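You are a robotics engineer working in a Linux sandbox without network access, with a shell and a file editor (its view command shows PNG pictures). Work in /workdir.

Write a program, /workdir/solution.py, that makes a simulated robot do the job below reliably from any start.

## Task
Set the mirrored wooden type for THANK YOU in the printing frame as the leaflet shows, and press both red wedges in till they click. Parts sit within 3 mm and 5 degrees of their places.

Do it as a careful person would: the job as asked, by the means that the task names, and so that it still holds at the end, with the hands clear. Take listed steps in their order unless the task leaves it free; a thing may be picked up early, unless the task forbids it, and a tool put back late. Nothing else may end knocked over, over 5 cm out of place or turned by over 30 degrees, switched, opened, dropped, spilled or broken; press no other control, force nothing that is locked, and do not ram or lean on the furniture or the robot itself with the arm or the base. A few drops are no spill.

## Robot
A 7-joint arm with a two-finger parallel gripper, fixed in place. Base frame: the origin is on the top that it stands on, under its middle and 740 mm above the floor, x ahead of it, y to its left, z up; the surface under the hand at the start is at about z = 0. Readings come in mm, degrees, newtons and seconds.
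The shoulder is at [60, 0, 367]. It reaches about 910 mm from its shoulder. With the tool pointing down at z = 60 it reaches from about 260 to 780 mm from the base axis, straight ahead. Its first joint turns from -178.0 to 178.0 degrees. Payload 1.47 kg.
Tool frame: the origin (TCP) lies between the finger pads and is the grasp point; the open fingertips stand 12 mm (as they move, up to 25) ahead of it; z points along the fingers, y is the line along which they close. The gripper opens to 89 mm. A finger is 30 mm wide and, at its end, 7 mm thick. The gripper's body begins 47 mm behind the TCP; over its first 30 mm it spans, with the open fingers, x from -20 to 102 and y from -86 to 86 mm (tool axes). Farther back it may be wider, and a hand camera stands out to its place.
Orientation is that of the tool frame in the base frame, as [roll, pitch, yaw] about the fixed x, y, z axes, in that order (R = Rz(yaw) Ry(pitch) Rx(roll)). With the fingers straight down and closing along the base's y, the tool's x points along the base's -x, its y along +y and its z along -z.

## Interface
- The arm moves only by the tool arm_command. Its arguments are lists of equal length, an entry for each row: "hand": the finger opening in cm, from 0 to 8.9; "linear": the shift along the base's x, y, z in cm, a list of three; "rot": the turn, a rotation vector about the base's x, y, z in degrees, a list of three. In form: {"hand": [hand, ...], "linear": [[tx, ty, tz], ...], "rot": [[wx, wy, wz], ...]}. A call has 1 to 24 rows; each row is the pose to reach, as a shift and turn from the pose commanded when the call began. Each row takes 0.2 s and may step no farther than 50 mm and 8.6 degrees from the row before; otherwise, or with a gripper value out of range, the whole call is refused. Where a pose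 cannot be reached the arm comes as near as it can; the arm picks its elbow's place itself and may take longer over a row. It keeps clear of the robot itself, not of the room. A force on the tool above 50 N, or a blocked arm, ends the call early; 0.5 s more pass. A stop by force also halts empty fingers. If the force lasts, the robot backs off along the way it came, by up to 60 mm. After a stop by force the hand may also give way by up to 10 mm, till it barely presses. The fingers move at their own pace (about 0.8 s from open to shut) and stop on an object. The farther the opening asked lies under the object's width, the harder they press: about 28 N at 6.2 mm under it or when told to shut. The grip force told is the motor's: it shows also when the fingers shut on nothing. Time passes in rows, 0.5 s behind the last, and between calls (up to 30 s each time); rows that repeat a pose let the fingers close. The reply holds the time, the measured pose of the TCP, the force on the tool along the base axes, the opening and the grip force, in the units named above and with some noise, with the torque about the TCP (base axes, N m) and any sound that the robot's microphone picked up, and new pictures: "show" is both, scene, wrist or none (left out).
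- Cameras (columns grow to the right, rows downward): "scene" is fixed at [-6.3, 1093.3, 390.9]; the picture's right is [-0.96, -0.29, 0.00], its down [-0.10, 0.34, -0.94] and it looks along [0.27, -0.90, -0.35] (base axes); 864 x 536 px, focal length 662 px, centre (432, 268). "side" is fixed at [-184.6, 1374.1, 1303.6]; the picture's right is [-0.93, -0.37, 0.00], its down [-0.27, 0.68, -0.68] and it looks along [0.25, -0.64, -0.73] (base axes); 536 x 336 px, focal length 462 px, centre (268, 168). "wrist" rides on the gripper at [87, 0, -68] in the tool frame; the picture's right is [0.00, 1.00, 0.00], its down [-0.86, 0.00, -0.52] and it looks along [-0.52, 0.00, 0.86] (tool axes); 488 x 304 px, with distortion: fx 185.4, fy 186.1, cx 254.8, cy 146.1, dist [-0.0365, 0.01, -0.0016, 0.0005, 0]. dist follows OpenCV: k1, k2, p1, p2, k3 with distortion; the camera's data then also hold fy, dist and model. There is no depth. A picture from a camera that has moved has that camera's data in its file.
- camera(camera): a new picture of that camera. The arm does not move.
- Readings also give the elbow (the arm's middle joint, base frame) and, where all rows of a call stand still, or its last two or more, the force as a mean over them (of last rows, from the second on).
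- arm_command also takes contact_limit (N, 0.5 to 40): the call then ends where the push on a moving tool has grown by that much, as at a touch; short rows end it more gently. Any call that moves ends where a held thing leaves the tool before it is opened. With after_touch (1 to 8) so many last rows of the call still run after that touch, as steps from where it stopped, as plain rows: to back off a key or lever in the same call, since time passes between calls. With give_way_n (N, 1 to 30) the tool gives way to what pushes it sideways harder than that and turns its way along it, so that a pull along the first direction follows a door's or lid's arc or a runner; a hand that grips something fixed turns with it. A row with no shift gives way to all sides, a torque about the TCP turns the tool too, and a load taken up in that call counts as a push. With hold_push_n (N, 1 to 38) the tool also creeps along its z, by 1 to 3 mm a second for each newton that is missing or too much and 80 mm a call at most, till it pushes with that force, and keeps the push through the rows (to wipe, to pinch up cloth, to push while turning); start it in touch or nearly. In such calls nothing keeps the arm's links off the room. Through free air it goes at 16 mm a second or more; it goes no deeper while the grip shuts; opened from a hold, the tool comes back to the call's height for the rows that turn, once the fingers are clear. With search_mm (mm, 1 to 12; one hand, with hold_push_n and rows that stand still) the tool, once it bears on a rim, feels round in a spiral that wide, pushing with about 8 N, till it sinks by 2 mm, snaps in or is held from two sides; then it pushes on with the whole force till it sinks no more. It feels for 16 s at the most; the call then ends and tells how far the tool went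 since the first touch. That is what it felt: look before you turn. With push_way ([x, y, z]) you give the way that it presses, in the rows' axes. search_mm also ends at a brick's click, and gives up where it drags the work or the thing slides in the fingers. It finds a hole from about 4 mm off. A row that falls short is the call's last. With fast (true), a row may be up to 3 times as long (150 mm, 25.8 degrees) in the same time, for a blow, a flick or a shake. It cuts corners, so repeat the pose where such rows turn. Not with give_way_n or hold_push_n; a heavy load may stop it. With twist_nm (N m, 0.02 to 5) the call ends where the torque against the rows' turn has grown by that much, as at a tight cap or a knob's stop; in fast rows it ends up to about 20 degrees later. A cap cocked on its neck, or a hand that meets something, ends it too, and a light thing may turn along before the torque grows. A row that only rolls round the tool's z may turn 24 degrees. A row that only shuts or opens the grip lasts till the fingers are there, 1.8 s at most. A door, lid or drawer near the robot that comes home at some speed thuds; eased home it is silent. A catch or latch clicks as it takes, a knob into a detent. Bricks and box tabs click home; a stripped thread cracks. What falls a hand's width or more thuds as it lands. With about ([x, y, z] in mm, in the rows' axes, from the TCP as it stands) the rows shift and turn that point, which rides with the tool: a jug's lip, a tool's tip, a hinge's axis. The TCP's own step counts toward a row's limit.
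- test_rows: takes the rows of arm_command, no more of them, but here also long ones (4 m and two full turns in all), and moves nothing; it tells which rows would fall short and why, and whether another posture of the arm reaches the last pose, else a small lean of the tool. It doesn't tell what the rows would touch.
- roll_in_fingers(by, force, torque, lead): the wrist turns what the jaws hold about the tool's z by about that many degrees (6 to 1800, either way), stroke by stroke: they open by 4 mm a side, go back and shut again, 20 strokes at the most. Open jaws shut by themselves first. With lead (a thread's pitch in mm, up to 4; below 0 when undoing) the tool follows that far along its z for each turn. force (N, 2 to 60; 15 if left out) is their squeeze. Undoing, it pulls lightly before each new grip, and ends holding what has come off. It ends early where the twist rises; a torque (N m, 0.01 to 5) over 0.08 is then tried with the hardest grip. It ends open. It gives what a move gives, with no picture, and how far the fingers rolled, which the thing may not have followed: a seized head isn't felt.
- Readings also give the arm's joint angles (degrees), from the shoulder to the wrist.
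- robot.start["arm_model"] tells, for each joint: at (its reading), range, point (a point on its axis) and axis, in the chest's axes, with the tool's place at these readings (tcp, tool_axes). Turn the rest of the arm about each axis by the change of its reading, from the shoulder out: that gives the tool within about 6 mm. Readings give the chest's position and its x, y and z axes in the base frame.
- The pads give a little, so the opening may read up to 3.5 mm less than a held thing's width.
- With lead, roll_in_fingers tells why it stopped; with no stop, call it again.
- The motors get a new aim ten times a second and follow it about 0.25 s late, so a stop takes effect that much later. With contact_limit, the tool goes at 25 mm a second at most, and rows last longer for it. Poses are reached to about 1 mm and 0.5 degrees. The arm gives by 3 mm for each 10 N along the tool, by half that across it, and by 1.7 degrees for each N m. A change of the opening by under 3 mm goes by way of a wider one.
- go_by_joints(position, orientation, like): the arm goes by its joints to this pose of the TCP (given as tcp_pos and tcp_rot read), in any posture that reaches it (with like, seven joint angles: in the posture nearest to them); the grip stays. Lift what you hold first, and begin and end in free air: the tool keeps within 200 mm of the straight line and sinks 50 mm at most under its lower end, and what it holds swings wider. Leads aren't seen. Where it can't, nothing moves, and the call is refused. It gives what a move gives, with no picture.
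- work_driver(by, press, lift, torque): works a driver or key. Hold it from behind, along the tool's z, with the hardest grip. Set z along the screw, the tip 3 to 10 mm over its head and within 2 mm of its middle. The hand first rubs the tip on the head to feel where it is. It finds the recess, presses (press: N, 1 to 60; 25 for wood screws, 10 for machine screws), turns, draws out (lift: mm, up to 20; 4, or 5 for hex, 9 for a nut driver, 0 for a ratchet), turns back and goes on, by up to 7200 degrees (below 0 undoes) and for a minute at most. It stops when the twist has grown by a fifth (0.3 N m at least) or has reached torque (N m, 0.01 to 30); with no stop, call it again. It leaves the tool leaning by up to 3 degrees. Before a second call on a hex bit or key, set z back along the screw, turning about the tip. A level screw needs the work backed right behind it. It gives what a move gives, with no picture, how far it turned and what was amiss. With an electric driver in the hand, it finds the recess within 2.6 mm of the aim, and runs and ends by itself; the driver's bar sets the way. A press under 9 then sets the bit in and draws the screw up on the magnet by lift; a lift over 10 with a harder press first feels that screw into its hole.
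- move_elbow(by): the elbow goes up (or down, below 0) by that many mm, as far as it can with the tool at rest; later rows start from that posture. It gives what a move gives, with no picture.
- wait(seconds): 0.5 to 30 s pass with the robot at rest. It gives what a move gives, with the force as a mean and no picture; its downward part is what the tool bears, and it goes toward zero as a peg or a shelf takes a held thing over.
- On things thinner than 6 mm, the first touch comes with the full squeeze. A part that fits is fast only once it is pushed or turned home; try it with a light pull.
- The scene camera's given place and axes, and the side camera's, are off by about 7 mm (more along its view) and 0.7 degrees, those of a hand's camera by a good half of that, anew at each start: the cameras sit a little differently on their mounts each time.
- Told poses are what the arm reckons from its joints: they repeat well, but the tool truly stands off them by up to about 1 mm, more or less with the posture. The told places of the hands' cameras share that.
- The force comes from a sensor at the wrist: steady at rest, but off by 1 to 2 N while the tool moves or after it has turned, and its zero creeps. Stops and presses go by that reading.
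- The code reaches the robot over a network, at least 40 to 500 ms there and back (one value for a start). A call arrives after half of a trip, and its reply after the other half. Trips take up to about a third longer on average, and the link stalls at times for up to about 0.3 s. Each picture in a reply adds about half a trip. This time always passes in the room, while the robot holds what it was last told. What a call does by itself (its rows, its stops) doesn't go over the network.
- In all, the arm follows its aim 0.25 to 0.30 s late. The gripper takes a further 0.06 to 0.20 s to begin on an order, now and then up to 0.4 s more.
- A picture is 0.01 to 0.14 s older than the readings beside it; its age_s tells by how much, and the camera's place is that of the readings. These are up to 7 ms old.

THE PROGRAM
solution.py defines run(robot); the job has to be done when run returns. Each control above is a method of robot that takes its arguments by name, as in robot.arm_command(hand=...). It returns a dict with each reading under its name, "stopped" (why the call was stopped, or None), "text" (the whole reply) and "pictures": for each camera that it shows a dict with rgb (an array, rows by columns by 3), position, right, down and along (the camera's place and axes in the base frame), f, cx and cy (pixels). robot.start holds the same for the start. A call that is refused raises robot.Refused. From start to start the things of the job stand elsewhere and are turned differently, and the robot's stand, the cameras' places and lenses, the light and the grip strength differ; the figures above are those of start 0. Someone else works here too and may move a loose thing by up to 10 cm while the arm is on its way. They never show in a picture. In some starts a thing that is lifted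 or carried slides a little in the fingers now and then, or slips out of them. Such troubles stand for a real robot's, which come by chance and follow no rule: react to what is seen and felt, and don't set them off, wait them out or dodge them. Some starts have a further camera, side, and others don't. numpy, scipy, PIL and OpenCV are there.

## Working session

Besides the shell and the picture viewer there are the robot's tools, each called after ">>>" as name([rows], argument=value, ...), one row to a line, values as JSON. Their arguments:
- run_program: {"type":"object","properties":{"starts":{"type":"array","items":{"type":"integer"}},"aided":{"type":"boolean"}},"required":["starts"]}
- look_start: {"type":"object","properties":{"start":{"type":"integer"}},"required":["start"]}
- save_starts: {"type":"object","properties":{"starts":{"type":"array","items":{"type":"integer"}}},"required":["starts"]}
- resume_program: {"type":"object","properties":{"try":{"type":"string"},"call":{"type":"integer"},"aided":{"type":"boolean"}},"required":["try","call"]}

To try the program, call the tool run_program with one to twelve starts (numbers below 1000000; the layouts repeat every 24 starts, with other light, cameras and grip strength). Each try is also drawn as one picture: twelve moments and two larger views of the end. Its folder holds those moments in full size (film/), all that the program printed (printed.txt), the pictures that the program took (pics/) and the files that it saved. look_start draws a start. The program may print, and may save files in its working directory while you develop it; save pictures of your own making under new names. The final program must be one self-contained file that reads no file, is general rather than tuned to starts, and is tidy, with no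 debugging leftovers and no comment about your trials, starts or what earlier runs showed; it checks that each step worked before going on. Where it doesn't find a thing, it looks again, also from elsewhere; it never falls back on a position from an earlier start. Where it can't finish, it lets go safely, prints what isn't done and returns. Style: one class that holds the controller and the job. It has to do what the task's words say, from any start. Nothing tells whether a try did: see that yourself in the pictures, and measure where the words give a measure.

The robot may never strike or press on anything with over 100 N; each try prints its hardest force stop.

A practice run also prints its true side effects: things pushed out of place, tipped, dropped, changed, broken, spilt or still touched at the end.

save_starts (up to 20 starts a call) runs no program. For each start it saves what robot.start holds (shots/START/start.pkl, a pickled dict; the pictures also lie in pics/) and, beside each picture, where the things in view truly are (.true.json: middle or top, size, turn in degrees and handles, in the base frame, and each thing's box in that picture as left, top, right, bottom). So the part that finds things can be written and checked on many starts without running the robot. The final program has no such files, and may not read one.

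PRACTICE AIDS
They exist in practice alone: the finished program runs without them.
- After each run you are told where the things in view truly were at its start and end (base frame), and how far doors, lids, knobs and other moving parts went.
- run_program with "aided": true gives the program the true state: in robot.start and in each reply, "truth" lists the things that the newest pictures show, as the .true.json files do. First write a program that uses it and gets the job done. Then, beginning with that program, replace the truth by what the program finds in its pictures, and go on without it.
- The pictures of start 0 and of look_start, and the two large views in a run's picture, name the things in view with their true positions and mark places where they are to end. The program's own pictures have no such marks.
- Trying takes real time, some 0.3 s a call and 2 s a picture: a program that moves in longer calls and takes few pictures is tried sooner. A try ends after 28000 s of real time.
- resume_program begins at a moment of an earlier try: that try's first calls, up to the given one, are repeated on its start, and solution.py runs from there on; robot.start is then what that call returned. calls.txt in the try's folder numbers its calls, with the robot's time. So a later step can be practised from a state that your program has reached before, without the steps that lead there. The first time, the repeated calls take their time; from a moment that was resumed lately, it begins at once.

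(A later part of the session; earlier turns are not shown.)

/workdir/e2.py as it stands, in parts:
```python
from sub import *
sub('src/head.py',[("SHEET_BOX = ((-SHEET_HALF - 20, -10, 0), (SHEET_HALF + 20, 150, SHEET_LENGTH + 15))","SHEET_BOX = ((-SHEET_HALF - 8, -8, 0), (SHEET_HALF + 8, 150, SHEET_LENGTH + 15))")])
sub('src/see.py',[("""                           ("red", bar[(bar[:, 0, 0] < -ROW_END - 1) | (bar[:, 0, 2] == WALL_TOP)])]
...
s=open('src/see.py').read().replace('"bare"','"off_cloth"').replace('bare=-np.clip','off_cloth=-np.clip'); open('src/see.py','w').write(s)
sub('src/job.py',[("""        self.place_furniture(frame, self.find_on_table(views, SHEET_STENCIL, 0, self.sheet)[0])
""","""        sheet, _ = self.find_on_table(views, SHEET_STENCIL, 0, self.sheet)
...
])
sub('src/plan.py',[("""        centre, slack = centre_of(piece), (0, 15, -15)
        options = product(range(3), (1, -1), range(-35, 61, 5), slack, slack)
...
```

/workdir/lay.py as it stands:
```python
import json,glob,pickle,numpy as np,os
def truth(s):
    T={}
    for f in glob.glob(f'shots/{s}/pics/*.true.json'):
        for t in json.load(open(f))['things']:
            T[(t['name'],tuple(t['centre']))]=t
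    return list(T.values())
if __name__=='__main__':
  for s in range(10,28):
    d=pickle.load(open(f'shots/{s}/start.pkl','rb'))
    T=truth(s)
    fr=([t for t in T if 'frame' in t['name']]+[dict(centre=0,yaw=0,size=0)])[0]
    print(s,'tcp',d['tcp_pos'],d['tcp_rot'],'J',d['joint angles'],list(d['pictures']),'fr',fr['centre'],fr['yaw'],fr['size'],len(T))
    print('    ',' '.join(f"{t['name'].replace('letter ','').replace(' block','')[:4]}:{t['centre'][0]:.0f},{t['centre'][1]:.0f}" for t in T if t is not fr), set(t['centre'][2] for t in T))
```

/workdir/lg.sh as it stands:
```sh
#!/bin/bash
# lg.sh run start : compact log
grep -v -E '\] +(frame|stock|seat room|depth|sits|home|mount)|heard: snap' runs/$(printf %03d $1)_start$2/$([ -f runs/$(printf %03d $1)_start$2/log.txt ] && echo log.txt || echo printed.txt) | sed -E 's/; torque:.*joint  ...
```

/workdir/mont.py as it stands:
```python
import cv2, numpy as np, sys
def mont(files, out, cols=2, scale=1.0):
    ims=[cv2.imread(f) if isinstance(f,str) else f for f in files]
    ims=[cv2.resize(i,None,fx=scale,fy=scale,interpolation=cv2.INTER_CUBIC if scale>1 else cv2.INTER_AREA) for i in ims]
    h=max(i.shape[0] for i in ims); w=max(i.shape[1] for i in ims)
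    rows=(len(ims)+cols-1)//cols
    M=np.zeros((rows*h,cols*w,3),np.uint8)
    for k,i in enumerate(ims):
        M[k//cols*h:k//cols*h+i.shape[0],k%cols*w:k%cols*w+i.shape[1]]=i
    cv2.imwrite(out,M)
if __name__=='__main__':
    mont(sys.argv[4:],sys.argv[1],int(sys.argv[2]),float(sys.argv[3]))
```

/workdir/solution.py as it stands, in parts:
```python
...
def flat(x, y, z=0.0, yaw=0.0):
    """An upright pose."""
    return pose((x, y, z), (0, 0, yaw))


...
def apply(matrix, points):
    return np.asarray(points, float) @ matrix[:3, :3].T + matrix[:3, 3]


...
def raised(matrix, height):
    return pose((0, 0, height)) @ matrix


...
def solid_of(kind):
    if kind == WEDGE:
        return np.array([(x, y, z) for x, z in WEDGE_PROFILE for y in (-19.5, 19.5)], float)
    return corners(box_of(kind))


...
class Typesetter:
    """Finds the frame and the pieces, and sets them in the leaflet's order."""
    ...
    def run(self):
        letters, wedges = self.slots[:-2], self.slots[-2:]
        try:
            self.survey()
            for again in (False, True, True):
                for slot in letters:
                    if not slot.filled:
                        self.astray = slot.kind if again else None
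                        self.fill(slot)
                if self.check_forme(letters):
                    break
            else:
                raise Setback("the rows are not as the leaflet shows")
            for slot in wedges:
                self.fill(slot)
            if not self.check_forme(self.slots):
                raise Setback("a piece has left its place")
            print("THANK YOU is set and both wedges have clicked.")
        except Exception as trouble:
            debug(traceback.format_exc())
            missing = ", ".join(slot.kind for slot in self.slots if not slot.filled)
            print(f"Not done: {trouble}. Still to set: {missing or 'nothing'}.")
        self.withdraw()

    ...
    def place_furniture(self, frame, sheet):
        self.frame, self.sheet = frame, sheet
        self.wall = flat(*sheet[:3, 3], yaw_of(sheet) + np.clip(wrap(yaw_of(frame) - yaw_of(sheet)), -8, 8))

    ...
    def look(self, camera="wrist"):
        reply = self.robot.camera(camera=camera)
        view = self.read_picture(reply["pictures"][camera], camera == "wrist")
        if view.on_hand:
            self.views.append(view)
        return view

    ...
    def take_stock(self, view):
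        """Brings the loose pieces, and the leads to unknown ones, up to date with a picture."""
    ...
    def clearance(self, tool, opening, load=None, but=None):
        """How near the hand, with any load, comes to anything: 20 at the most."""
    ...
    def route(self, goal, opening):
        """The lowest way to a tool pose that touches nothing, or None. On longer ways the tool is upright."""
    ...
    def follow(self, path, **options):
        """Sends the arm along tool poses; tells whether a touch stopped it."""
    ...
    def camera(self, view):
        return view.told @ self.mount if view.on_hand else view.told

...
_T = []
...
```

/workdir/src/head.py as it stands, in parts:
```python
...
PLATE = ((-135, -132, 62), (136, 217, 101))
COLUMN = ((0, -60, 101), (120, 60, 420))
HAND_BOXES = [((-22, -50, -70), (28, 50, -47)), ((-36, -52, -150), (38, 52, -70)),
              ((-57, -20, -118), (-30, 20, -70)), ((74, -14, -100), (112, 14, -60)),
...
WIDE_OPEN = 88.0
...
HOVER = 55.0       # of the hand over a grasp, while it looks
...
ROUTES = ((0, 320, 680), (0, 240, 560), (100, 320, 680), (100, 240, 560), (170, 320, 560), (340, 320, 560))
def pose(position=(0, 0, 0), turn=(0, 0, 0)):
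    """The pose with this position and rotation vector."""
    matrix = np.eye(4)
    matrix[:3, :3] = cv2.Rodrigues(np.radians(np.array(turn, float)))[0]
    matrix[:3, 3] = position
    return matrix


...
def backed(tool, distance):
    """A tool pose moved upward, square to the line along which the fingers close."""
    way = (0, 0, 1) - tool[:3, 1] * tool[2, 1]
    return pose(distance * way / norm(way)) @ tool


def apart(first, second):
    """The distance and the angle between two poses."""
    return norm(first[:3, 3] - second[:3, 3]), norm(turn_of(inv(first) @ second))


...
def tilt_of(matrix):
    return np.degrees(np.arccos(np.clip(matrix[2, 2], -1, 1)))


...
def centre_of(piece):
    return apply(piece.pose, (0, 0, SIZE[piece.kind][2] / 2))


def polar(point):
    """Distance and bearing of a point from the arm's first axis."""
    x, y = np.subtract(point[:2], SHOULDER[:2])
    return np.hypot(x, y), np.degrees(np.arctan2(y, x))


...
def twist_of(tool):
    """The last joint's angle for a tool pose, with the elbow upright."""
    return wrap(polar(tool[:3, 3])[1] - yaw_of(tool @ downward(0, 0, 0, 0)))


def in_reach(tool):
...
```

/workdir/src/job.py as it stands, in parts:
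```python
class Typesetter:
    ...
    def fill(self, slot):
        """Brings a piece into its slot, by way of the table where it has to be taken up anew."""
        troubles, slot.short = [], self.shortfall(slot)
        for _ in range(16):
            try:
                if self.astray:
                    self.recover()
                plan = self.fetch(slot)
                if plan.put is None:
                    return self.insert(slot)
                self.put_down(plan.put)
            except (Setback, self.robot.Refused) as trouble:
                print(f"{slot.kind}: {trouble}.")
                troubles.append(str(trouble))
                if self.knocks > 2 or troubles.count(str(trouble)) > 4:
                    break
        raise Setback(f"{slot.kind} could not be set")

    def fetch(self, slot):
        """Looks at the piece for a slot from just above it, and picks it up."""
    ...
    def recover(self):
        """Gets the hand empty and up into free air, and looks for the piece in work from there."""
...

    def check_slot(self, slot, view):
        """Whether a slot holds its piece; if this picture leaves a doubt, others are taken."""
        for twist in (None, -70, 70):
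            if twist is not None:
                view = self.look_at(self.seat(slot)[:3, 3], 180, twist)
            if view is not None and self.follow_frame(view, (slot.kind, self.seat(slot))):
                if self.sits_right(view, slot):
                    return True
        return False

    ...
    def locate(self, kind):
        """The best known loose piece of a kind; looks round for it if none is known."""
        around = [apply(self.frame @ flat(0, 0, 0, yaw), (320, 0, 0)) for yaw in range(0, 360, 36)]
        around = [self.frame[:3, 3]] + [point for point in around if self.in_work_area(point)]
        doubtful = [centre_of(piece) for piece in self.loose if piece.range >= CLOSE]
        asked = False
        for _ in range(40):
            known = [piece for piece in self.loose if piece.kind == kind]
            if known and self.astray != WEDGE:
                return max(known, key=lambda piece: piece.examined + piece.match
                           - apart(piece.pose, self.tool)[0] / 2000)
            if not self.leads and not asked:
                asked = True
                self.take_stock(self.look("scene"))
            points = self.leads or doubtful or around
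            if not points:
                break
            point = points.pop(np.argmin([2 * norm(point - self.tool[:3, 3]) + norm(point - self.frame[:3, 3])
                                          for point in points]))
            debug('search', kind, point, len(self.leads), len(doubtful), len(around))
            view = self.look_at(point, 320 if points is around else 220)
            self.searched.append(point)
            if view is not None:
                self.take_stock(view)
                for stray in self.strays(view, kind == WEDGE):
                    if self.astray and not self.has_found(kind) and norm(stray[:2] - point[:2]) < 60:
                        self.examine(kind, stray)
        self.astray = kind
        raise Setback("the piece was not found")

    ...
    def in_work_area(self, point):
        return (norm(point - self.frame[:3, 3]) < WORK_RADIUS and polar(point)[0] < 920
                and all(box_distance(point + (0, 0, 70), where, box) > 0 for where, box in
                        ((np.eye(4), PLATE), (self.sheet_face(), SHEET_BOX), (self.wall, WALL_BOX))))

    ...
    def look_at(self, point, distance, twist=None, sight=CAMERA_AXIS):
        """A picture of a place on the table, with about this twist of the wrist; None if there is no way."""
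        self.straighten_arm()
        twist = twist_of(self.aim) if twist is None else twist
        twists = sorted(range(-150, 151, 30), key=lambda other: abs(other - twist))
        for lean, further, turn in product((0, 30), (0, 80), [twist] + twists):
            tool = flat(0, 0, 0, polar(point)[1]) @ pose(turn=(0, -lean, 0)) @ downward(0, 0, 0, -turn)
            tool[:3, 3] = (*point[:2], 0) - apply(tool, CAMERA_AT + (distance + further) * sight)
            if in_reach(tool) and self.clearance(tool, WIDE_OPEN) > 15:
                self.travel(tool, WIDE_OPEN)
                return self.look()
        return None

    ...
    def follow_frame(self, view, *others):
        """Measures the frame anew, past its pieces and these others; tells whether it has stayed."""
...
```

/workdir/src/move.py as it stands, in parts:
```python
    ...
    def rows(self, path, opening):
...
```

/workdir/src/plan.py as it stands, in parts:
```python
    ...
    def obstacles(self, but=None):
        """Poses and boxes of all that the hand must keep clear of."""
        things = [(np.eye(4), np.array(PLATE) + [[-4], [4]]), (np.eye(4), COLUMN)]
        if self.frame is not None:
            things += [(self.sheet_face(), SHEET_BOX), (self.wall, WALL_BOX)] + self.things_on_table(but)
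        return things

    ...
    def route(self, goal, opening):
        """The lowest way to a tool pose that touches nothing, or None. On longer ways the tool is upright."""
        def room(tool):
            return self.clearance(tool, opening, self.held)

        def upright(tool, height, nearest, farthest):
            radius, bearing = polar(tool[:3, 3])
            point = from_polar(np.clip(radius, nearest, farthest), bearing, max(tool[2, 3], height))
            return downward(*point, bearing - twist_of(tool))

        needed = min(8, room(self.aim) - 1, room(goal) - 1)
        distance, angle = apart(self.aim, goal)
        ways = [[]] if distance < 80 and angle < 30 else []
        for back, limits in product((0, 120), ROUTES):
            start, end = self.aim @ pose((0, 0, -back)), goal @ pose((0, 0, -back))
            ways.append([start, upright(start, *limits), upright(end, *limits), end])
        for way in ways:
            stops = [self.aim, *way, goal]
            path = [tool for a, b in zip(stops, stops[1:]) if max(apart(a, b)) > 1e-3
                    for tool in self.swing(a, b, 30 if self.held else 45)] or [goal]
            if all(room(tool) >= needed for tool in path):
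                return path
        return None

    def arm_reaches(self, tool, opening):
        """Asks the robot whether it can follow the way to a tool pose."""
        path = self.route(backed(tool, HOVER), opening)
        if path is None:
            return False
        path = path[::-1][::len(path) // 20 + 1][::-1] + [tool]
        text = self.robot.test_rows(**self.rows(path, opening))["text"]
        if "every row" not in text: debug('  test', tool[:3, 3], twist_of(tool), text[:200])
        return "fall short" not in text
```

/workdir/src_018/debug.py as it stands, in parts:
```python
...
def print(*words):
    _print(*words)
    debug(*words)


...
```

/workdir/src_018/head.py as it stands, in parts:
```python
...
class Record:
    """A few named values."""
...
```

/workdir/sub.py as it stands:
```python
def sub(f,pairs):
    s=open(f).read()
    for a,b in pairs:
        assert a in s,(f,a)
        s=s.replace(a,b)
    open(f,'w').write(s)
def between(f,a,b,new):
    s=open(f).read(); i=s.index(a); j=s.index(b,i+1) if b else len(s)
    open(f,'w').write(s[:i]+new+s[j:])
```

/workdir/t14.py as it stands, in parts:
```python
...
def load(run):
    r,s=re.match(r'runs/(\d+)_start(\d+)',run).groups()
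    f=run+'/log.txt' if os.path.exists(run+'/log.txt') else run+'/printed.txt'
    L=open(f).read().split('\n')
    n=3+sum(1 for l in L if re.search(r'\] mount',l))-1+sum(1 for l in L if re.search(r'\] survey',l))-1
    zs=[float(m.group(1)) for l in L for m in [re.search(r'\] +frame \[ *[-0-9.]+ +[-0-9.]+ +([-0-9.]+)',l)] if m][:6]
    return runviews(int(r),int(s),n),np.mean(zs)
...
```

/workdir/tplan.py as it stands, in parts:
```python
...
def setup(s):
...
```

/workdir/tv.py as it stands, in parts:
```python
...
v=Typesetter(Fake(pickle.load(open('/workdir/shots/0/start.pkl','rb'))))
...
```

```bash
cd /workdir && cat tv.py && cat > t30.py <<'EOF'
from tv import *
st=pickle.load(open('runs/020_start110/state.pkl','rb'))
for i,(t,o,_) in enumerate(st['tools'][:20]): print(i,t[:3,3].round(1),t[:3,2].round(2),round(o))
print(repr(st['tools'][14][0])); print(repr(st['sheet']))
EOF
python3 t30.py
```

```text
import sys,pickle,time,glob,json,os
exec(''.join(open(f'/workdir/src/{n}.py').read() for n in ('head','job','plan','move','see')))
from lay import truth
from mont import mont
np.set_printoptions(suppress=True,linewidth=200,precision=2)
def debug(*a): print(*a)
class Fake:
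    class Refused(Exception): pass
    def __init__(s,start): s.start=start
v=Typesetter(Fake(pickle.load(open('/workdir/shots/0/start.pkl','rb'))))
def views(d):
    v.note(d)
    out={}
    for n,p in d['pictures'].items(): out[n]=v.read_picture(p,n=='wrist'); out[n].rgb=p['rgb']
    return out
def runviews(run,start,n=None):
    run=f'/workdir/runs/{run:03d}_start{start}'
    st=pickle.load(open(run+'/state.pkl','rb')); v.mount,v.frame,v.sheet=st['mount'],st['frame'],st['sheet']
    fs=sorted(glob.glob(run+'/pics/*_wrist.png'))[1:]; out=[]
    assert len(fs)==len(st['tools']),(len(fs),len(st['tools']))
    for f,(tool,op,told) in list(zip(fs,st['tools']))[:n]:
        p=json.load(open(f[:-4]+'.json')); p['rgb']=cv2.imread(f)[...,::-1].copy()
        p=dict(p,position=told[:3,3],right=told[:3,0],down=told[:3,1],along=told[:3,2])
        v.tool,v.width=tool,op
        w=v.read_picture(p,True); w.rgb=p['rgb']; w.name=os.path.basename(f); out.append(w)
    return out
def classes(w):
    im=np.zeros(w.shape+(3,),np.uint8)
    for n,c in (('forme',(70,70,70)),('paper',(230,230,230)),('cloth',(60,160,60)),('wood',(40,170,240)),('red',(0,0,255))): im[w.colour[n]]=c
    e=cv2.Canny(w.hidden.astype(np.uint8)*255,50,100)>0; im[e]=(255,0,255)
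    return im
def overlay(w,items,k=5,half=45,reach=2):
    if half:
        c=v.project(w,apply(items[0][1],[[0,0,11]]))[0]; x0,y0=int(c[0])-half,int(c[1])-half
        pad=cv2.copyMakeBorder(w.rgb[...,::-1],400,400,400,400,cv2.BORDER_CONSTANT)
        im=pad[y0+400:y0+400+2*half,x0+400:x0+400+2*half]
    else: x0=y0=0; im=w.rgb[...,::-1]
    im=cv2.resize(im,None,fx=k,fy=k,interpolation=cv2.INTER_CUBIC)
    for kind,where in items:
        hit,n=v.trace(w,kind,where,reach)
        for P,col in ((v.project(w,apply(where,hit[:,:3])),(255,255,0)),(hit[:,3:5],(0,255,255))):
            for p in P: cv2.circle(im,tuple(int(round(a)) for a in (p-(x0,y0)+.5)*k-.5),1,col,-1)
    return im
0 [122.6 327.5 215.8] [ 0.  0. -1.] 89
1 [230.6 427.2 129.9] [-0. -0. -1.] 89
2 [210.3 369.9 104.2] [-0.  0. -1.] 89
3 [316.3 431.9 206.7] [-0. -0. -1.] 89
4 [229.9 320.5 147.3] [ 0. -0. -1.] 89
5 [135.2 566.2  91.2] [-0. -0. -1.] 56
6 [204.1 305.7  81.4] [ 0.  0. -1.] 40
7 [200.7 301.9  98.8] [-0.01 -0.01 -1.  ] 50
8 [ 71.3 499.8  91.6] [-0. -0. -1.] 56
9 [225.3 326.9  81. ] [ 0.  0. -1.] 40
10 [220.4 321.4  97.9] [-0.01 -0.01 -1.  ] 50
11 [554.7 488.3 121.2] [ 0. -0. -1.] 88
12 [540.1 479.5  91. ] [-0.  0. -1.] 56
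13 [249.1 351.   81.2] [ 0. -0. -1.] 40
14 [243.1 345.   97.8] [ 0.  0. -1.] 50
15 [185.6 134.2  89.5] [-0.3  -0.16 -0.94] 61
16 [ 75.3 430.  106.3] [-0.17 -0.29 -0.94] 51
17 [ 58.1 400.  121.2] [-0.  0. -1.] 88
18 [141.2 367.8 120.8] [-0.  0. -1.] 88
19 [ 88.9 348.4 100.5] [-0. -0. -1.] 88
array([[  0.71,   0.71,   0.  , 243.1 ],
       [  0.71,  -0.71,   0.  , 345.  ],
       [  0.  ,   0.  ,  -1.  ,  97.8 ],
       [  0.  ,   0.  ,   0.  ,   1.  ]])
array([[ -0.72,   0.7 ,   0.  , 456.32],
       [ -0.7 ,  -0.72,   0.  , 258.31],
       [  0.  ,   0.  ,   1.  ,   0.  ],
       [  0.  ,   0.  ,   0.  ,   1.  ]])
```

```bash
cd /workdir && python3 - <<'EOF'
import pickle,numpy as np
st=pickle.load(open('runs/020_start110/state.pkl','rb'))
put=st['tools'][16][0].copy(); put[2,3]-=72.85
src=''.join(open(f'src/{n}.py').read() for n in ('head','job','plan','move','see','debug'))
src+=f'''

def run(robot):
    j = Typesetter(robot); _T.append(j)
    j.place_furniture(flat(229.3,378.3,0,-135), flat(456.3,258.3,0,-135.86))
    for s in j.slots[:3]: s.filled=True
    j.opening=j.width-8
    pick=raised(j.tool,-45)
    j.held=Record(kind='N',grip=inv(pick)@flat(168.9,126.7,0,133.34),width=j.width,origin=pick)
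    put=np.array({put.tolist()})
    path=j.route(raised(put,45),j.width)
    print('width',j.width,len(path))
    robot.camera(camera='scene'); robot.camera(camera='wrist')
    for i in range(0,len(path),3):
        j.follow(path[i:i+3])
        low=apply(j.tool@j.held.grip,solid_of('N'))[:,2].min()
        print(i,j.tool[:3,3],'low',round(low,1),'room',round(j.clearance(j.tool,j.width,j.held),1),j.force,j.width, j.joints)
        robot.camera(camera='scene')
'''
open('solution.py','w').write(src)
EOF
```

```text
(no output)
```

>>> resume_program(try="020_start110", call=75)

```text
start 110: the program ran to its end; ended at 137 s after 16 calls; force stops 0; side effects: type n is still touched; picture: runs/021_start110/film.png
truly, at the start (base frame, mm): letter t block middle [140.0, 565.0, 12.0], turned -14.0 degrees; letter h block middle [70.0, 500.0, 12.0], turned 172.0 degrees; letter a block middle [541.0, 480.0, 12.0], turned 136.0 degrees; letter n block middle [169.0, 126.0, 12.0], turned 134.0 degrees; letter k block middle [631.0, 459.0, 12.0], turned 129.0 degrees; letter y block middle [257.0, 210.0, 12.0], turned 87.0 degrees; letter o block middle [372.0, 505.0, 12.0], turned 172.0 degrees; letter u block middle [406.0, 640.0, 12.0], turned -32.0 degrees; diamond block middle [337.0, 238.0, 12.0], turned 100.0 degrees; locking wedge middle [332.0, 619.0, 11.0], turned 10.0 degrees; locking wedge middle [406.0, 363.0, 11.0], turned -163.0 degrees; printing frame middle [230.0, 378.0, 9.0], turned -135.0 degrees; printing leaflet middle [524.0, 192.0, 133.0], turned -136.0 degrees; letter l block middle [11.0, 152.0, 12.0], turned -129.0 degrees; letter e block middle [455.0, 599.0, 12.0], turned -139.0 degrees
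truly, at the end (base frame, mm): letter t block middle [136.0, 375.0, 20.0], turned -158.0 degrees; letter h block middle [166.0, 387.0, 20.0], turned -157.0 degrees; letter a block middle [197.0, 399.0, 20.0], turned -157.0 degrees; letter n block middle [64.0, 410.0, 55.0], turned 150.0 degrees; letter k block middle [631.0, 459.0, 12.0], turned 129.0 degrees; letter y block middle [257.0, 210.0, 12.0], turned 87.0 degrees; letter o block middle [372.0, 505.0, 12.0], turned 172.0 degrees; letter u block middle [406.0, 640.0, 12.0], turned -32.0 degrees; diamond block middle [337.0, 238.0, 12.0], turned 100.0 degrees; locking wedge middle [332.0, 619.0, 11.0], turned 10.0 degrees; locking wedge middle [406.0, 363.0, 11.0], turned -163.0 degrees; printing frame middle [193.0, 434.0, 9.0], turned -158.0 degrees; letter l block middle [11.0, 152.0, 12.0], turned -129.0 degrees; letter e block middle [455.0, 599.0, 12.0], turned -139.0 degrees
width 34.8 19
0 [240.3 195.7  79. ] low 37.2 room 20.0 [ 0.3  0.5 -0.5] 34.8 [18.4, 6.0, 26.2, 163.3, -1.7, 19.0, -161.9]
3 [267.3 257.1  78.7] low 32.4 room 20.0 [ 0.5  0.8 -0.9] 34.8 [27.8, 12.0, 19.1, 156.7, -18.9, 12.3, -146.4]
6 [228.9 315.6  78.9] low 32.7 room 1.7 [ 3.  -5.   1.3] 35.1 [35.6, 15.7, 22.0, 150.6, -22.5, 16.1, -141.4]
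9 [172.7 373.8  79.5] low 33.2 room 16.8 [ 0.5  0.7 -0.6] 35.1 [44.3, 19.9, 24.7, 144.3, -25.9, 18.9, -135.8]
12 [102.6 417.8  78.3] low 32.1 room 20.0 [ 0.3  1.4 -1.9] 35.1 [53.0, 24.5, 27.4, 137.8, -29.2, 22.7, -131.2]
15 [ 76.  429.5  78.9] low 40.3 room 20.0 [ 0.4  0.3 -1.3] 35.1 [51.8, 32.1, 33.0, 125.5, -18.1, 40.5, -141.7]
18 [ 75.2 430.1  78.9] low 45.0 room 20.0 [ 0.3  0.8 -1.4] 35.1 [51.4, 36.4, 33.8, 118.9, -15.4, 49.6, -144.5]
```

```bash
cd /workdir && ./lg.sh 20 96 230 | head -120; grep -n "stock" runs/020_start96/log.txt | head -12 | cut -c1-250
```

```text
[0] survey [188. 332.] -90.00 0.7749266 [436. 384.] -96.00 0.7419683
[22] calibrated [195.4 330.8] -89.70 0.98 [ 0.9 1. -0.2] [-0.4 -0.1 -0.4]
[22] sheet [443.8 373.4] -95.24 0.79
[29] pick T [270.5 619.4 11.5] 126.78 tilt 0.00 0.95 open 56.00 twist 124.24 z [ 0. 0. -100.] stage False
[42] grip [-2. 0.3 0.5] [-0. 1.5 0.3] 0.88 (0, 0, 0)
[56] pick H [329.2 437.2 11.5] 13.05 tilt 0.00 0.94 open 56.00 twist 45.21 z [ 0. 0. -100.] stage False
[66] grip [-2.4 0.2 1.8] [-0. 0.6 0.2] 0.70 (0, 0, 0)
[79] pick A [347.9 523.4 11.5] -141.57 tilt 0.00 0.94 open 56.00 twist 22.72 z [ 0. 0. -100.] stage False
[89] grip [-2.1 0. 2.1] [-0. 0.2 0.2] 0.71 (0, 0, 0)
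[103] pick N [272.8 150.7 11.5] 24.19 tilt 0.00 0.92 open 56.00 twist 11.09 z [ 0. 0. -100.] stage False
[113] grip [-2.2 -0.1 2. ] [-0.1 0.5 -0.8] 0.59 (4, -8, 20)
[128] pick K [ 44.9 603.1 11.5] -107.04 tilt 0.00 0.91 open 56.00 twist 18.42 z [ 0. 0. -100.] stage False
[139] grip [-1.9 0.1 -0.5] [-0. 2. 0.] 0.66 (4, -8, 20)
[151] search Y [233.8 435.2 12. ] 4 4 8
[152] search Y [188.2 438.7 12. ] 3 4 8
[154] search Y [370.5 72.4 12. ] 2 4 8
[158] search Y [164.5 -17. 12. ] 1 4 8
[158] search Y [168.7 -45.8 12. ] 0 4 8
[158] search Y [401.9 67.3 11.5] 0 3 8
[160] search Y [201.5 15.3 11.5] 0 2 8
[160] search Y [ 66.6 512.4 10.5] 0 1 8
[167] search Y [195.6 646. 11.5] 0 0 8
[167] straighten [50.2, 40.0, 42.6, 109.9, -37.9, 45.0, 25.0]
[173] -> [67.9, -18.7, -0.1, 128.8, -0.1, 69.9, 0.0]
[176] search Y [193.8 650. 0. ] 0 0 7
[180] search Y [ 6. 587.9 0. ] 0 0 6
[182] search Y [195.4 330. 0. ] 0 0 5
[185] search Y [-109.4 427.4 0. ] 0 0 4
[189] search Y [-108.5 229.6 0. ] 0 0 3
[195] search Y [196.9 10. 0. ] 0 0 2
[195] straighten [37.3, 64.2, 102.5, 144.5, -64.8, 76.0, 20.8]
[203] -> [-17.1, 69.4, 122.1, 123.3, -54.3, 102.7, 21.3]
[206] search Y [384.7 72. 0. ] 0 0 1
[206] straighten [-82.6, 94.2, 125.4, 154.4, -58.8, 108.6, 44.2]
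[216] -> [65.6, -18.7, 1.9, 128.8, 0.6, 70.0, -15.1]
[220] search Y [382.2 589.8 0. ] 0 0 0
[229] Y: the piece was not found.
[230] search Y [312.1 627.6 187.4] 0 1 8
[232] search Y [163.1 -17.6 12. ] 0 1 8
[232] search Y [197.5 13.6 11.5] 0 0 8
[232] search Y [193.8 650. 0. ] 0 0 7
[235] search Y [195.4 330. 0. ] 0 0 6
[242] search Y [ 6. 587.9 0. ] 0 0 5
[245] search Y [188.7 434.5 12. ] 0 0 5
[249] search Y [382.2 589.8 0. ] 0 0 4
[251] search Y [-109.4 427.4 0. ] 0 0 3
[256] search Y [-108.5 229.6 0. ] 0 0 2
[256] straighten [79.4, 14.0, 42.9, 125.2, -13.8, 45.0, -63.8]
[264] -> [65.9, -18.7, 1.4, 128.7, 0.7, 69.9, -74.5]
[268] !! t: 268.2; tcp_pos: [-112.5, 288.4, 251.2]; tcp_rot: [-179.9, 0.2, -175.5]; force: [0.2, -1.4, -0.1] J: [171.9, -30.2, -49.5, 148.8, -27.8, 55.5, -41.3]; out of reach, approached as far as the arm can: row 10 (row 10: the 
[268] Y: the arm was stopped (out of reach).
[269] straighten [171.8, -30.2, -49.6, 148.9, -27.8, 55.4, -41.3]
[275] -> [66.3, -18.6, 1.2, 128.7, 0.4, 70.1, -64.0]
[275] search Y [204.4 351.2 349.5] 2 1 8
[278] search Y [189.8 435. 12. ] 1 1 8
[280] search Y [166.6 -44.6 12. ] 0 1 8
[280] search Y [197.5 13.6 11.5] 0 0 8
[280] search Y [195.4 330. 0. ] 0 0 7
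[282] search Y [ 6. 587.9 0. ] 0 0 6
[285] search Y [-109.4 427.4 0. ] 0 0 5
[288] search Y [-108.5 229.6 0. ] 0 0 4
[295] search Y [196.9 10. 0. ] 0 0 3
[295] straighten [38.6, 68.4, 102.8, 144.5, -67.2, 79.6, 20.9]
[307] -> [65.5, -18.9, 1.9, 129.0, 0.8, 69.8, -29.4]
[310] search Y [384.7 72. 0. ] 0 0 2
[314] search Y [382.2 589.8 0. ] 0 0 1
[319] search Y [193.8 650. 0. ] 0 0 0
[321] Y: the piece was not found.
[326] search Y [118.9 675.3 187.6] 0 1 8
[331] search Y [197.5 13.6 11.5] 0 0 8
[331] search Y [193.8 650. 0. ] 0 0 7
[333] search Y [ 6. 587.9 0. ] 0 0 6
[338] search Y [170.8 437.4 12. ] 0 0 6
[341] search Y [195.4 330. 0. ] 0 0 5
[343] search Y [-109.4 427.4 0. ] 0 0 4
[347] search Y [226.8 435.6 12. ] 0 0 4
[354] search Y [382.2 589.8 0. ] 0 0 3
[356] search Y [384.7 72. 0. ] 0 0 2
[360] search Y [168.1 -43.3 12. ] 0 0 2
[360] search Y [196.9 10. 0. ] 0 0 1
[363] search Y [-108.5 229.6 0. ] 0 0 0
[369] !! t: 369.2; tcp_pos: [-117.8, 300.8, 215.8]; tcp_rot: [179.7, 0.2, 146.6]; force: [-0.1, -0.5, -0.1] J: [168.0, -18.7, -48.1, 150.0, -20.4, 44.6, -10.2]; out of reach, approached as far as the arm can: row 16 (row 16: the a
[369] Y: the arm was stopped (out of reach).
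[370] straighten [168.0, -18.8, -48.1, 150.0, -20.4, 44.6, -10.3]
[376] -> [68.5, -18.9, -0.6, 129.0, -0.4, 69.8, -25.8]
[376] search Y [204. 351.2 349.6] 1 1 8
[379] search Y [168.3 -45.6 12. ] 0 1 8
[379] search Y [197.5 13.6 11.5] 0 0 8
[379] search Y [195.4 330. 0. ] 0 0 7
[382] search Y [193.8 650. 0. ] 0 0 6
[385] search Y [ 6. 587.9 0. ] 0 0 5
[387] search Y [170.1 437.8 12. ] 0 0 5
[390] search Y [382.2 589.8 0. ] 0 0 4
[393] search Y [-109.4 427.4 0. ] 0 0 3
[397] search Y [-108.5 229.6 0. ] 0 0 2
[404] !! t: 403.5; tcp_pos: [-194.4, 242.3, 207.2]; tcp_rot: [180.0, 0.0, -161.1]; force: [-0.2, -0.9, -0.2] J: [45.2, 84.3, 104.8, 143.6, -74.7, 94.1, -8.8]; out of reach, approached as far as the arm can: row 6 (row 6: the arm w
[404] Y: the arm was stopped (out of reach).
[405] straighten [45.2, 84.2, 104.8, 143.5, -74.7, 94.1, -8.9]
[413] -> [66.1, -18.5, 1.4, 128.5, 0.5, 70.2, -62.8]
[413] search Y [204.3 351.7 349.8] 2 1 8
[417] search Y [193.5 436.5 12. ] 1 1 8
[418] search Y [165.6 -41.2 12. ] 0 1 8
[418] search Y [197.5 13.6 11.5] 0 0 8
[418] search Y [195.4 330. 0. ] 0 0 7
[421] search Y [ 6. 587.9 0. ] 0 0 6
[424] search Y [-109.4 427.4 0. ] 0 0 5
[427] search Y [-108.5 229.6 0. ] 0 0 4
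[433] search Y [196.9 10. 0. ] 0 0 3
[433] straighten [38.5, 68.4, 102.9, 144.6, -67.4, 79.6, 21.4]
[445] -> [65.6, -18.8, 1.9, 128.9, 0.7, 69.8, -28.7]
[448] search Y [384.7 72. 0. ] 0 0 2
[452] search Y [382.2 589.8 0. ] 0 0 1
[457] search Y [193.8 650. 0. ] 0 0 0
[460] Y: the piece was not found.
[464] search Y [118.7 674.9 187.2] 0 1 8
[470] search Y [197.5 13.6 11.5] 0 0 8
[470] search Y [193.8 650. 0. ] 0 0 7
[472] search Y [ 6. 587.9 0. ] 0 0 6
[476] search Y [195.4 330. 0. ] 0 0 5
[480] search Y [-109.4 427.4 0. ] 0 0 4
4:[22]   stock  0 leads [(62, 519), (286, 95), (193, 655), (42, 613), (264, 627), (342, 616), (232, 551), (338, 533), (319, 454), (193, 38), (386, 90), (164, -17)]
5:[22]   stock T(270,621,0.79) E(198,647,0.80) O(241,537,0.78) A(349,524,0.75) D(402,66,0.72) w(65,514,1.00) 6 leads [(297, 74), (346, 602), (328, 436), (273, 151), (233, 435), (202, 18), (48, 601), (164, -17), (386, 90)]
6:[22]   stock  6 leads [(284, 79), (160, -44), (192, 15), (370, 72), (264, 146), (318, 434), (337, 602), (32, 599), (164, -17), (233, 435)]
7:[22]   stock K(43,604,0.80) L(202,15,0.75) D(402,67,0.80) w(296,77,0.98) 9 leads [(326, 438), (271, 150), (188, 438), (233, 435), (164, -17), (337, 602), (370, 72), (160, -44)]
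8:[22]   stock H(329,438,0.82) N(275,148,0.78) O(239,537,0.93) 11 leads [(160, -44), (370, 72), (337, 602), (164, -17), (233, 435), (188, 438)]
9:[22]   stock  11 leads [(188, 438), (233, 435), (164, -17), (337, 602), (370, 72), (160, -44)]
10:[22]   stock E(196,647,0.91) H(329,438,0.94) K(42,603,0.80) 11 leads [(170, -51), (370, 72), (337, 602), (164, -17), (233, 435), (188, 438)]
11:[22]   stock A(347,528,0.83) 11 leads [(349, 609), (188, 438), (233, 435), (164, -17), (370, 72), (170, -51)]
12:[29]   stock U(351,607,0.96) T(270,619,0.95) O(241,535,0.95) w(67,512,0.94) 12 leads [(170, -51), (370, 72), (164, -17), (233, 435), (188, 438)]
21:[56]   stock A(348,524,0.93) H(329,437,0.94) O(239,537,0.87) U(350,609,0.86) E(195,648,0.79) 11 leads [(188, 438), (233, 435), (164, -17), (370, 72), (170, -51)]
30:[79]   stock A(348,523,0.94) U(351,607,0.95) E(196,646,0.86) 10 leads [(170, -51), (370, 72), (164, -17), (233, 435), (188, 438)]
39:[103]   stock N(273,151,0.92) w(295,78,1.00) 9 leads [(188, 438), (233, 435), (164, -17), (370, 72), (170, -51)]
```

View /workdir/runs/020_start96/film.png

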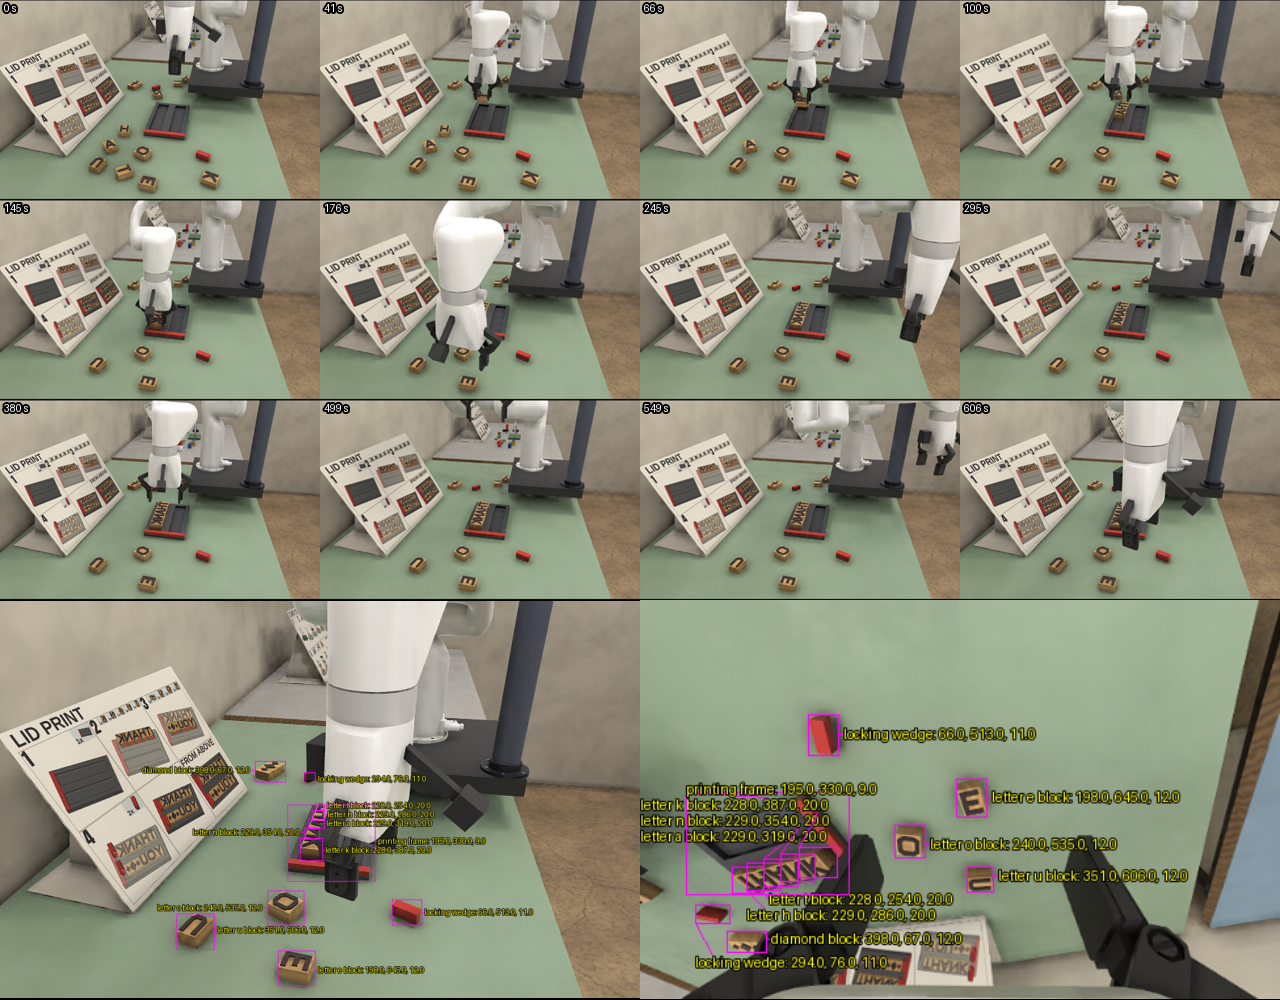

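```bash
cd /workdir && cp -r src src_020 && cat > t31.py <<'EOF'
from tplan import *
B=[]
for s in range(24):
    sc=setup(s)
    if sc is None: print(s,'no frame'); continue
    fr=v.frame[:3,3]
    need=[p for p in v.loose if p.kind not in 'EL']
    bs=[polar(p.pose[:3,3]) for p in need]
    print(s,'frame',fr[:2].round(),'b %.0f'%polar(fr)[1],'bearings %.0f..%.0f'%(min(b for r,b in bs),max(b for r,b in bs)),'r %.0f..%.0f'%(min(r for r,b in bs),max(r for r,b in bs)),'minx %.0f'%min(p.pose[0,3] for p in need), 'maxd %.0f'%max(norm(p.pose[:3,3]-fr) for p in need),len(need))
EOF
python3 t31.py; grep -l "out of reach" runs/01[6-9]*/log.txt runs/020*/log.txt
```

```text
0 frame [195. 330.] b 68 bearings -22..91 r 118..672 minx 45 maxd 376 11
1 frame [420. 245.] b 34 bearings 18..81 r 269..770 minx 141 maxd 393 11
2 frame [145. 380.] b 77 bearings 20..98 r 193..791 minx -15 maxd 407 11
3 frame [ 95. 430.] b 85 bearings 38..98 r 233..757 minx -16 maxd 351 11
4 frame [442. 237.] b 32 bearings -20..55 r 288..790 minx 312 maxd 357 11
5 frame [371.  25.] b 5 bearings -57..35 r 238..704 minx 263 maxd 404 11
6 frame [245. 330.] b 61 bearings 1..81 r 278..685 minx 142 maxd 337 11
7 frame [245. 280.] b 57 bearings 5..90 r 144..771 minx 63 maxd 437 11
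8 frame [ 95. 430.] b 85 bearings 37..105 r 297..746 minx -30 maxd 325 11
9 frame [ 95. 530.] b 86 bearings 49..99 r 290..779 minx -28 maxd 322 11
10 no frame
11 frame [442.  95.] b 14 bearings -45..38 r 226..751 minx 251 maxd 404 11
12 frame [ 430. -245.] b -34 bearings -70..-16 r 275..818 minx 182 maxd 418 11
13 frame [371. 166.] b 28 bearings -29..62 r 243..693 minx 207 maxd 349 11
14 frame [230. 378.] b 66 bearings 39..89 r 167..733 minx 70 maxd 409 11
15 frame [371. 237.] b 37 bearings 10..50 r 123..697 minx 169 maxd 316 11
16 frame [145. 480.] b 80 bearings 43..94 r 271..797 minx 28 maxd 311 11
17 frame [371. 166.] b 28 bearings -21..54 r 168..586 minx 199 maxd 314 11
18 frame [245. 280.] b 57 bearings -23..72 r 196..724 minx 222 maxd 398 11
19 frame [245. 280.] b 57 bearings -8..83 r 166..748 minx 112 maxd 436 11
20 frame [520. 245.] b 28 bearings 19..77 r 284..830 minx 123 maxd 421 11
21 frame [ 280. -245.] b -48 bearings -98..-14 r 150..718 minx 14 maxd 432 11
22 frame [520. 145.] b 17 bearings 1..72 r 305..721 minx 175 maxd 408 11
23 frame [371.  25.] b 5 bearings -67..33 r 180..676 minx 181 maxd 383 11
runs/016_start24/log.txt
runs/016_start43/log.txt
runs/020_start96/log.txt
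```

```bash
cd /workdir && python3 - <<'EOF'
from sub import *
sub('src/plan.py',[
('''        needed = min(8, room(self.aim) - 1, room(goal) - 1)
        distance, angle = apart(self.aim, goal)
        ways = [[]] if distance < 80 and angle < 30 else []
        for back, limits in product((0, 120), ROUTES):
            start, end = self.aim @ pose((0, 0, -back)), goal @ pose((0, 0, -back))
            ways.append([start, upright(start, *limits), upright(end, *limits), end])
        for way in ways:
''','''        def needed(tool, low):
            """A way low over the table may be as tight as its ends only while it is near them."""
            return min(12, tightest + low * min(apart(tool, end)[0] for end in (self.aim, goal)) / 10)

        tightest = min(8, room(self.aim) - 1, room(goal) - 1)
        distance, angle = apart(self.aim, goal)
        ways = [([], False)] if distance < 80 and angle < 30 else []
        for back, limits in product((0, 120), ROUTES):
            start, end = self.aim @ pose((0, 0, -back)), goal @ pose((0, 0, -back))
            ways.append(([start, upright(start, *limits), upright(end, *limits), end], limits[0] == 0))
        for way, low in ways:
'''),
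('if all(room(tool) >= needed for tool in path):','if all(room(tool) >= needed(tool, low) for tool in path):'),
('''        """Asks the robot whether it can follow the way to a tool pose."""
        path = self.route(backed(tool, HOVER), opening)
        if path is None:
            return False
        path = path[::-1][::len(path) // 20 + 1][::-1] + [tool]
        text = self.robot.test_rows(**self.rows(path, opening))["text"]
''','''        """Asks the robot whether it can follow the way to a tool pose, which ends with this descent."""
        path = self.route(backed(tool, descent), opening)
        if path is None:
            return False
        path = path[::-1][::len(path) // 20 + 1][::-1] + [tool]
        text = self.robot.test_rows(**self.rows(path, opening))["text"]
'''),
('def arm_reaches(self, tool, opening):','def arm_reaches(self, tool, opening, descent=HOVER):'),
('(np.eye(4), COLUMN)]','(np.eye(4), COLUMN), (np.eye(4), POLE)]'),
])
sub('src/head.py',[('COLUMN = ((0, -60, 101), (120, 60, 420))\n','COLUMN, POLE = ((0, -60, 101), (120, 60, 420)), ((-125, 134, 101), (-65, 194, 900))\n')])
sub('src/job.py',[
('product((0, 30), (0, 80), [twist] + twists):','product((0, 30, -30), (0, 80), [twist] + twists):'),
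('if in_reach(tool) and self.clearance(tool, WIDE_OPEN) > 15:','if in_reach(tool) and self.clearance(tool, WIDE_OPEN) > 15 and self.arm_reaches(tool, WIDE_OPEN, 0):'),
('''        around = [self.frame[:3, 3]] + [point for point in around if self.in_work_area(point)]
''','''        around = [self.frame[:3, 3]] + [point for point in around
                                        if self.in_work_area(point) and abs(polar(point)[1]) < 115]
'''),
('''                    self.recover()
                plan = self.fetch(slot)
''','''                    self.recover()
                if len(troubles) > 1:
                    self.check_frame()
                plan = self.fetch(slot)
'''),
('''    def check_slot(self, slot, view):
''','''    def check_frame(self):
        """Looks whether the frame still stands where it did."""
        view = self.look_at(self.frame[:3, 3], 200)
        if view is not None:
            self.follow_frame(view)

    def check_slot(self, slot, view):
'''),
])
EOF
cat > t32.py <<'EOF'
from tplan import *
v.straighten_arm=lambda: None
got=[]
v.travel=lambda tool,o=None: got.append(tool)
v.look=lambda: 1
for s in range(24):
    sc=setup(s)
    if sc is None: continue
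    out=[]
    for p in v.loose:
        r=v.look_at(centre_of(p),220)
        ex=[]
        for tw in (135,45,-45,-135):
            ex.append(round(twist_of(got[-1])) if v.look_at(centre_of(p),240,tw,np.array([-0.7,0,0.7])) else None)
        if r is None or None in ex or len(set(ex))<3: out.append((p.kind,p.pose[:2,3],r,ex))
    print(s,out,flush=True)
EOF
python3 t32.py
```

```text
0 [('L', array([200.,  15.]), 1, [0, 0, 0, 0])]
1 []
2 []
3 [('O', array([289., 722.]), 1, [-147, -147, -147, -130])]
4 []
5 []
6 []
7 [('H', array([178.,  82.]), 1, [0, 0, 0, 0]), ('K', array([523., 617.]), 1, [-147, -147, -147, -130])]
8 []
9 [('A', array([181., 770.]), 1, [147, 147, -147, -147])]
11 []
12 [('K', array([ 847., -222.]), 1, [144, 144, -144, -144])]
13 []
14 [('K', array([631., 459.]), 1, [-114, -114, -114, -130])]
15 [('L', array([152.,  11.]), 1, [12, 12, -12, -12])]
16 []
17 []
18 []
19 []
20 [('H', array([807., 361.]), 1, [144, 144, -144, -144])]
21 [('N', array([196., -64.]), 1, [20, 20, -20, -20])]
22 []
23 []
```

```bash
cd /workdir && python3 - <<'EOF'
from sub import *
sub('src/job.py',[
('''        twist = twist_of(self.aim) if twist is None else twist
        twists = sorted(range(-150, 151, 30), key=lambda other: abs(other - twist))
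        for lean, further, turn in product((0, 30, -30), (0, 80), [twist] + twists):
''','''        twist, leeway = (twist_of(self.aim), 360) if twist is None else (twist, 45)
        twists = sorted(range(-150, 151, 30), key=lambda other: abs(other - twist))
        options = product((0, 30, -30), (0, 80), [twist] + twists)
        for lean, further, turn in sorted(options, key=lambda option: abs(option[2] - twist) > leeway):
'''),
])
EOF
cat >> t32.py <<'EOF'
    out=[]
    v.loose=[]
    for side in (1,-1):
      for twist,distance,along in ((130, 330, 30), (50, 230, -30), (0, 200, 30), (-40, 320, -30), (-120, 250, 30)):
        r=v.look_at(apply(v.frame,(along,0,0)),distance,side*twist)
        t=got[-1]
        if r is None or abs(twist_of(t)-side*twist)>25 or tilt_of(t)<175: out.append((side*twist,r,round(twist_of(t)),round(tilt_of(t))))
    if out: print('    calib',out)
EOF
python3 t32.py | grep -v '\[\]$'
```

```text
(no output)
```

```bash
cd /workdir && python3 - <<'EOF'
import pickle,numpy as np
st=pickle.load(open('runs/020_start110/state.pkl','rb'))
src=''.join(open(f'src/{n}.py').read() for n in ('head','job','plan','move','see','debug'))
src+=f'''

def survey(j):
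    j.place_furniture(flat(229.3,378.3,0,-135), flat(456.3,258.3,0,-135.86))
    j.mount=np.array({st['mount'].tolist()})
    for s in j.slots[:3]: s.filled=True
    j.take_stock(j.look('scene'))
    j.astray='N'
Typesetter.survey=survey
'''
src=src.replace('self.astray = slot.kind if again else None','self.astray = slot.kind if again or slot.kind=="N" else None')
open('solution.py','w').write(src)
EOF
```

```text
(no output)
```

>>> resume_program(try="020_start110", call=81)

```text
start 110: the program ran to its end; ended at 403 s after 192 calls; force stops 0; side effects: none; picture: runs/022_start110/film.png
truly, at the start (base frame, mm): letter t block middle [140.0, 565.0, 12.0], turned -14.0 degrees; letter h block middle [70.0, 500.0, 12.0], turned 172.0 degrees; letter a block middle [541.0, 480.0, 12.0], turned 136.0 degrees; letter n block middle [169.0, 126.0, 12.0], turned 134.0 degrees; letter k block middle [631.0, 459.0, 12.0], turned 129.0 degrees; letter y block middle [257.0, 210.0, 12.0], turned 87.0 degrees; letter o block middle [372.0, 505.0, 12.0], turned 172.0 degrees; letter u block middle [406.0, 640.0, 12.0], turned -32.0 degrees; diamond block middle [337.0, 238.0, 12.0], turned 100.0 degrees; locking wedge middle [332.0, 619.0, 11.0], turned 10.0 degrees; locking wedge middle [406.0, 363.0, 11.0], turned -163.0 degrees; printing frame middle [230.0, 378.0, 9.0], turned -135.0 degrees; printing leaflet middle [524.0, 192.0, 133.0], turned -136.0 degrees; letter l block middle [11.0, 152.0, 12.0], turned -129.0 degrees; letter e block middle [455.0, 599.0, 12.0], turned -139.0 degrees
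truly, at the end (base frame, mm): letter t block middle [200.0, 301.0, 20.0], turned -135.0 degrees; letter h block middle [222.0, 323.0, 20.0], turned -135.0 degrees; letter a block middle [246.0, 347.0, 20.0], turned -135.0 degrees; letter n block middle [270.0, 372.0, 20.0], turned 45.0 degrees; letter k block middle [294.0, 395.0, 20.0], turned -135.0 degrees; letter y block middle [154.0, 350.0, 20.0], turned -135.0 degrees; letter o block middle [178.0, 374.0, 20.0], turned -135.0 degrees; letter u block middle [202.0, 398.0, 20.0], turned -135.0 degrees; diamond block middle [236.0, 431.0, 20.0], turned 45.0 degrees; locking wedge middle [312.0, 413.0, 19.0], turned 45.0 degrees; locking wedge middle [264.0, 460.0, 19.0], turned -135.0 degrees; printing frame middle [230.0, 378.0, 9.0], turned -135.0 degrees; letter e block middle [455.0, 599.0, 12.0], turned -139.0 degrees; printing leaflet middle [524.0, 192.0, 133.0], turned -136.0 degrees; letter l block middle [11.0, 152.0, 12.0], turned -129.0 degrees
THANK YOU is set and both wedges have clicked.
```

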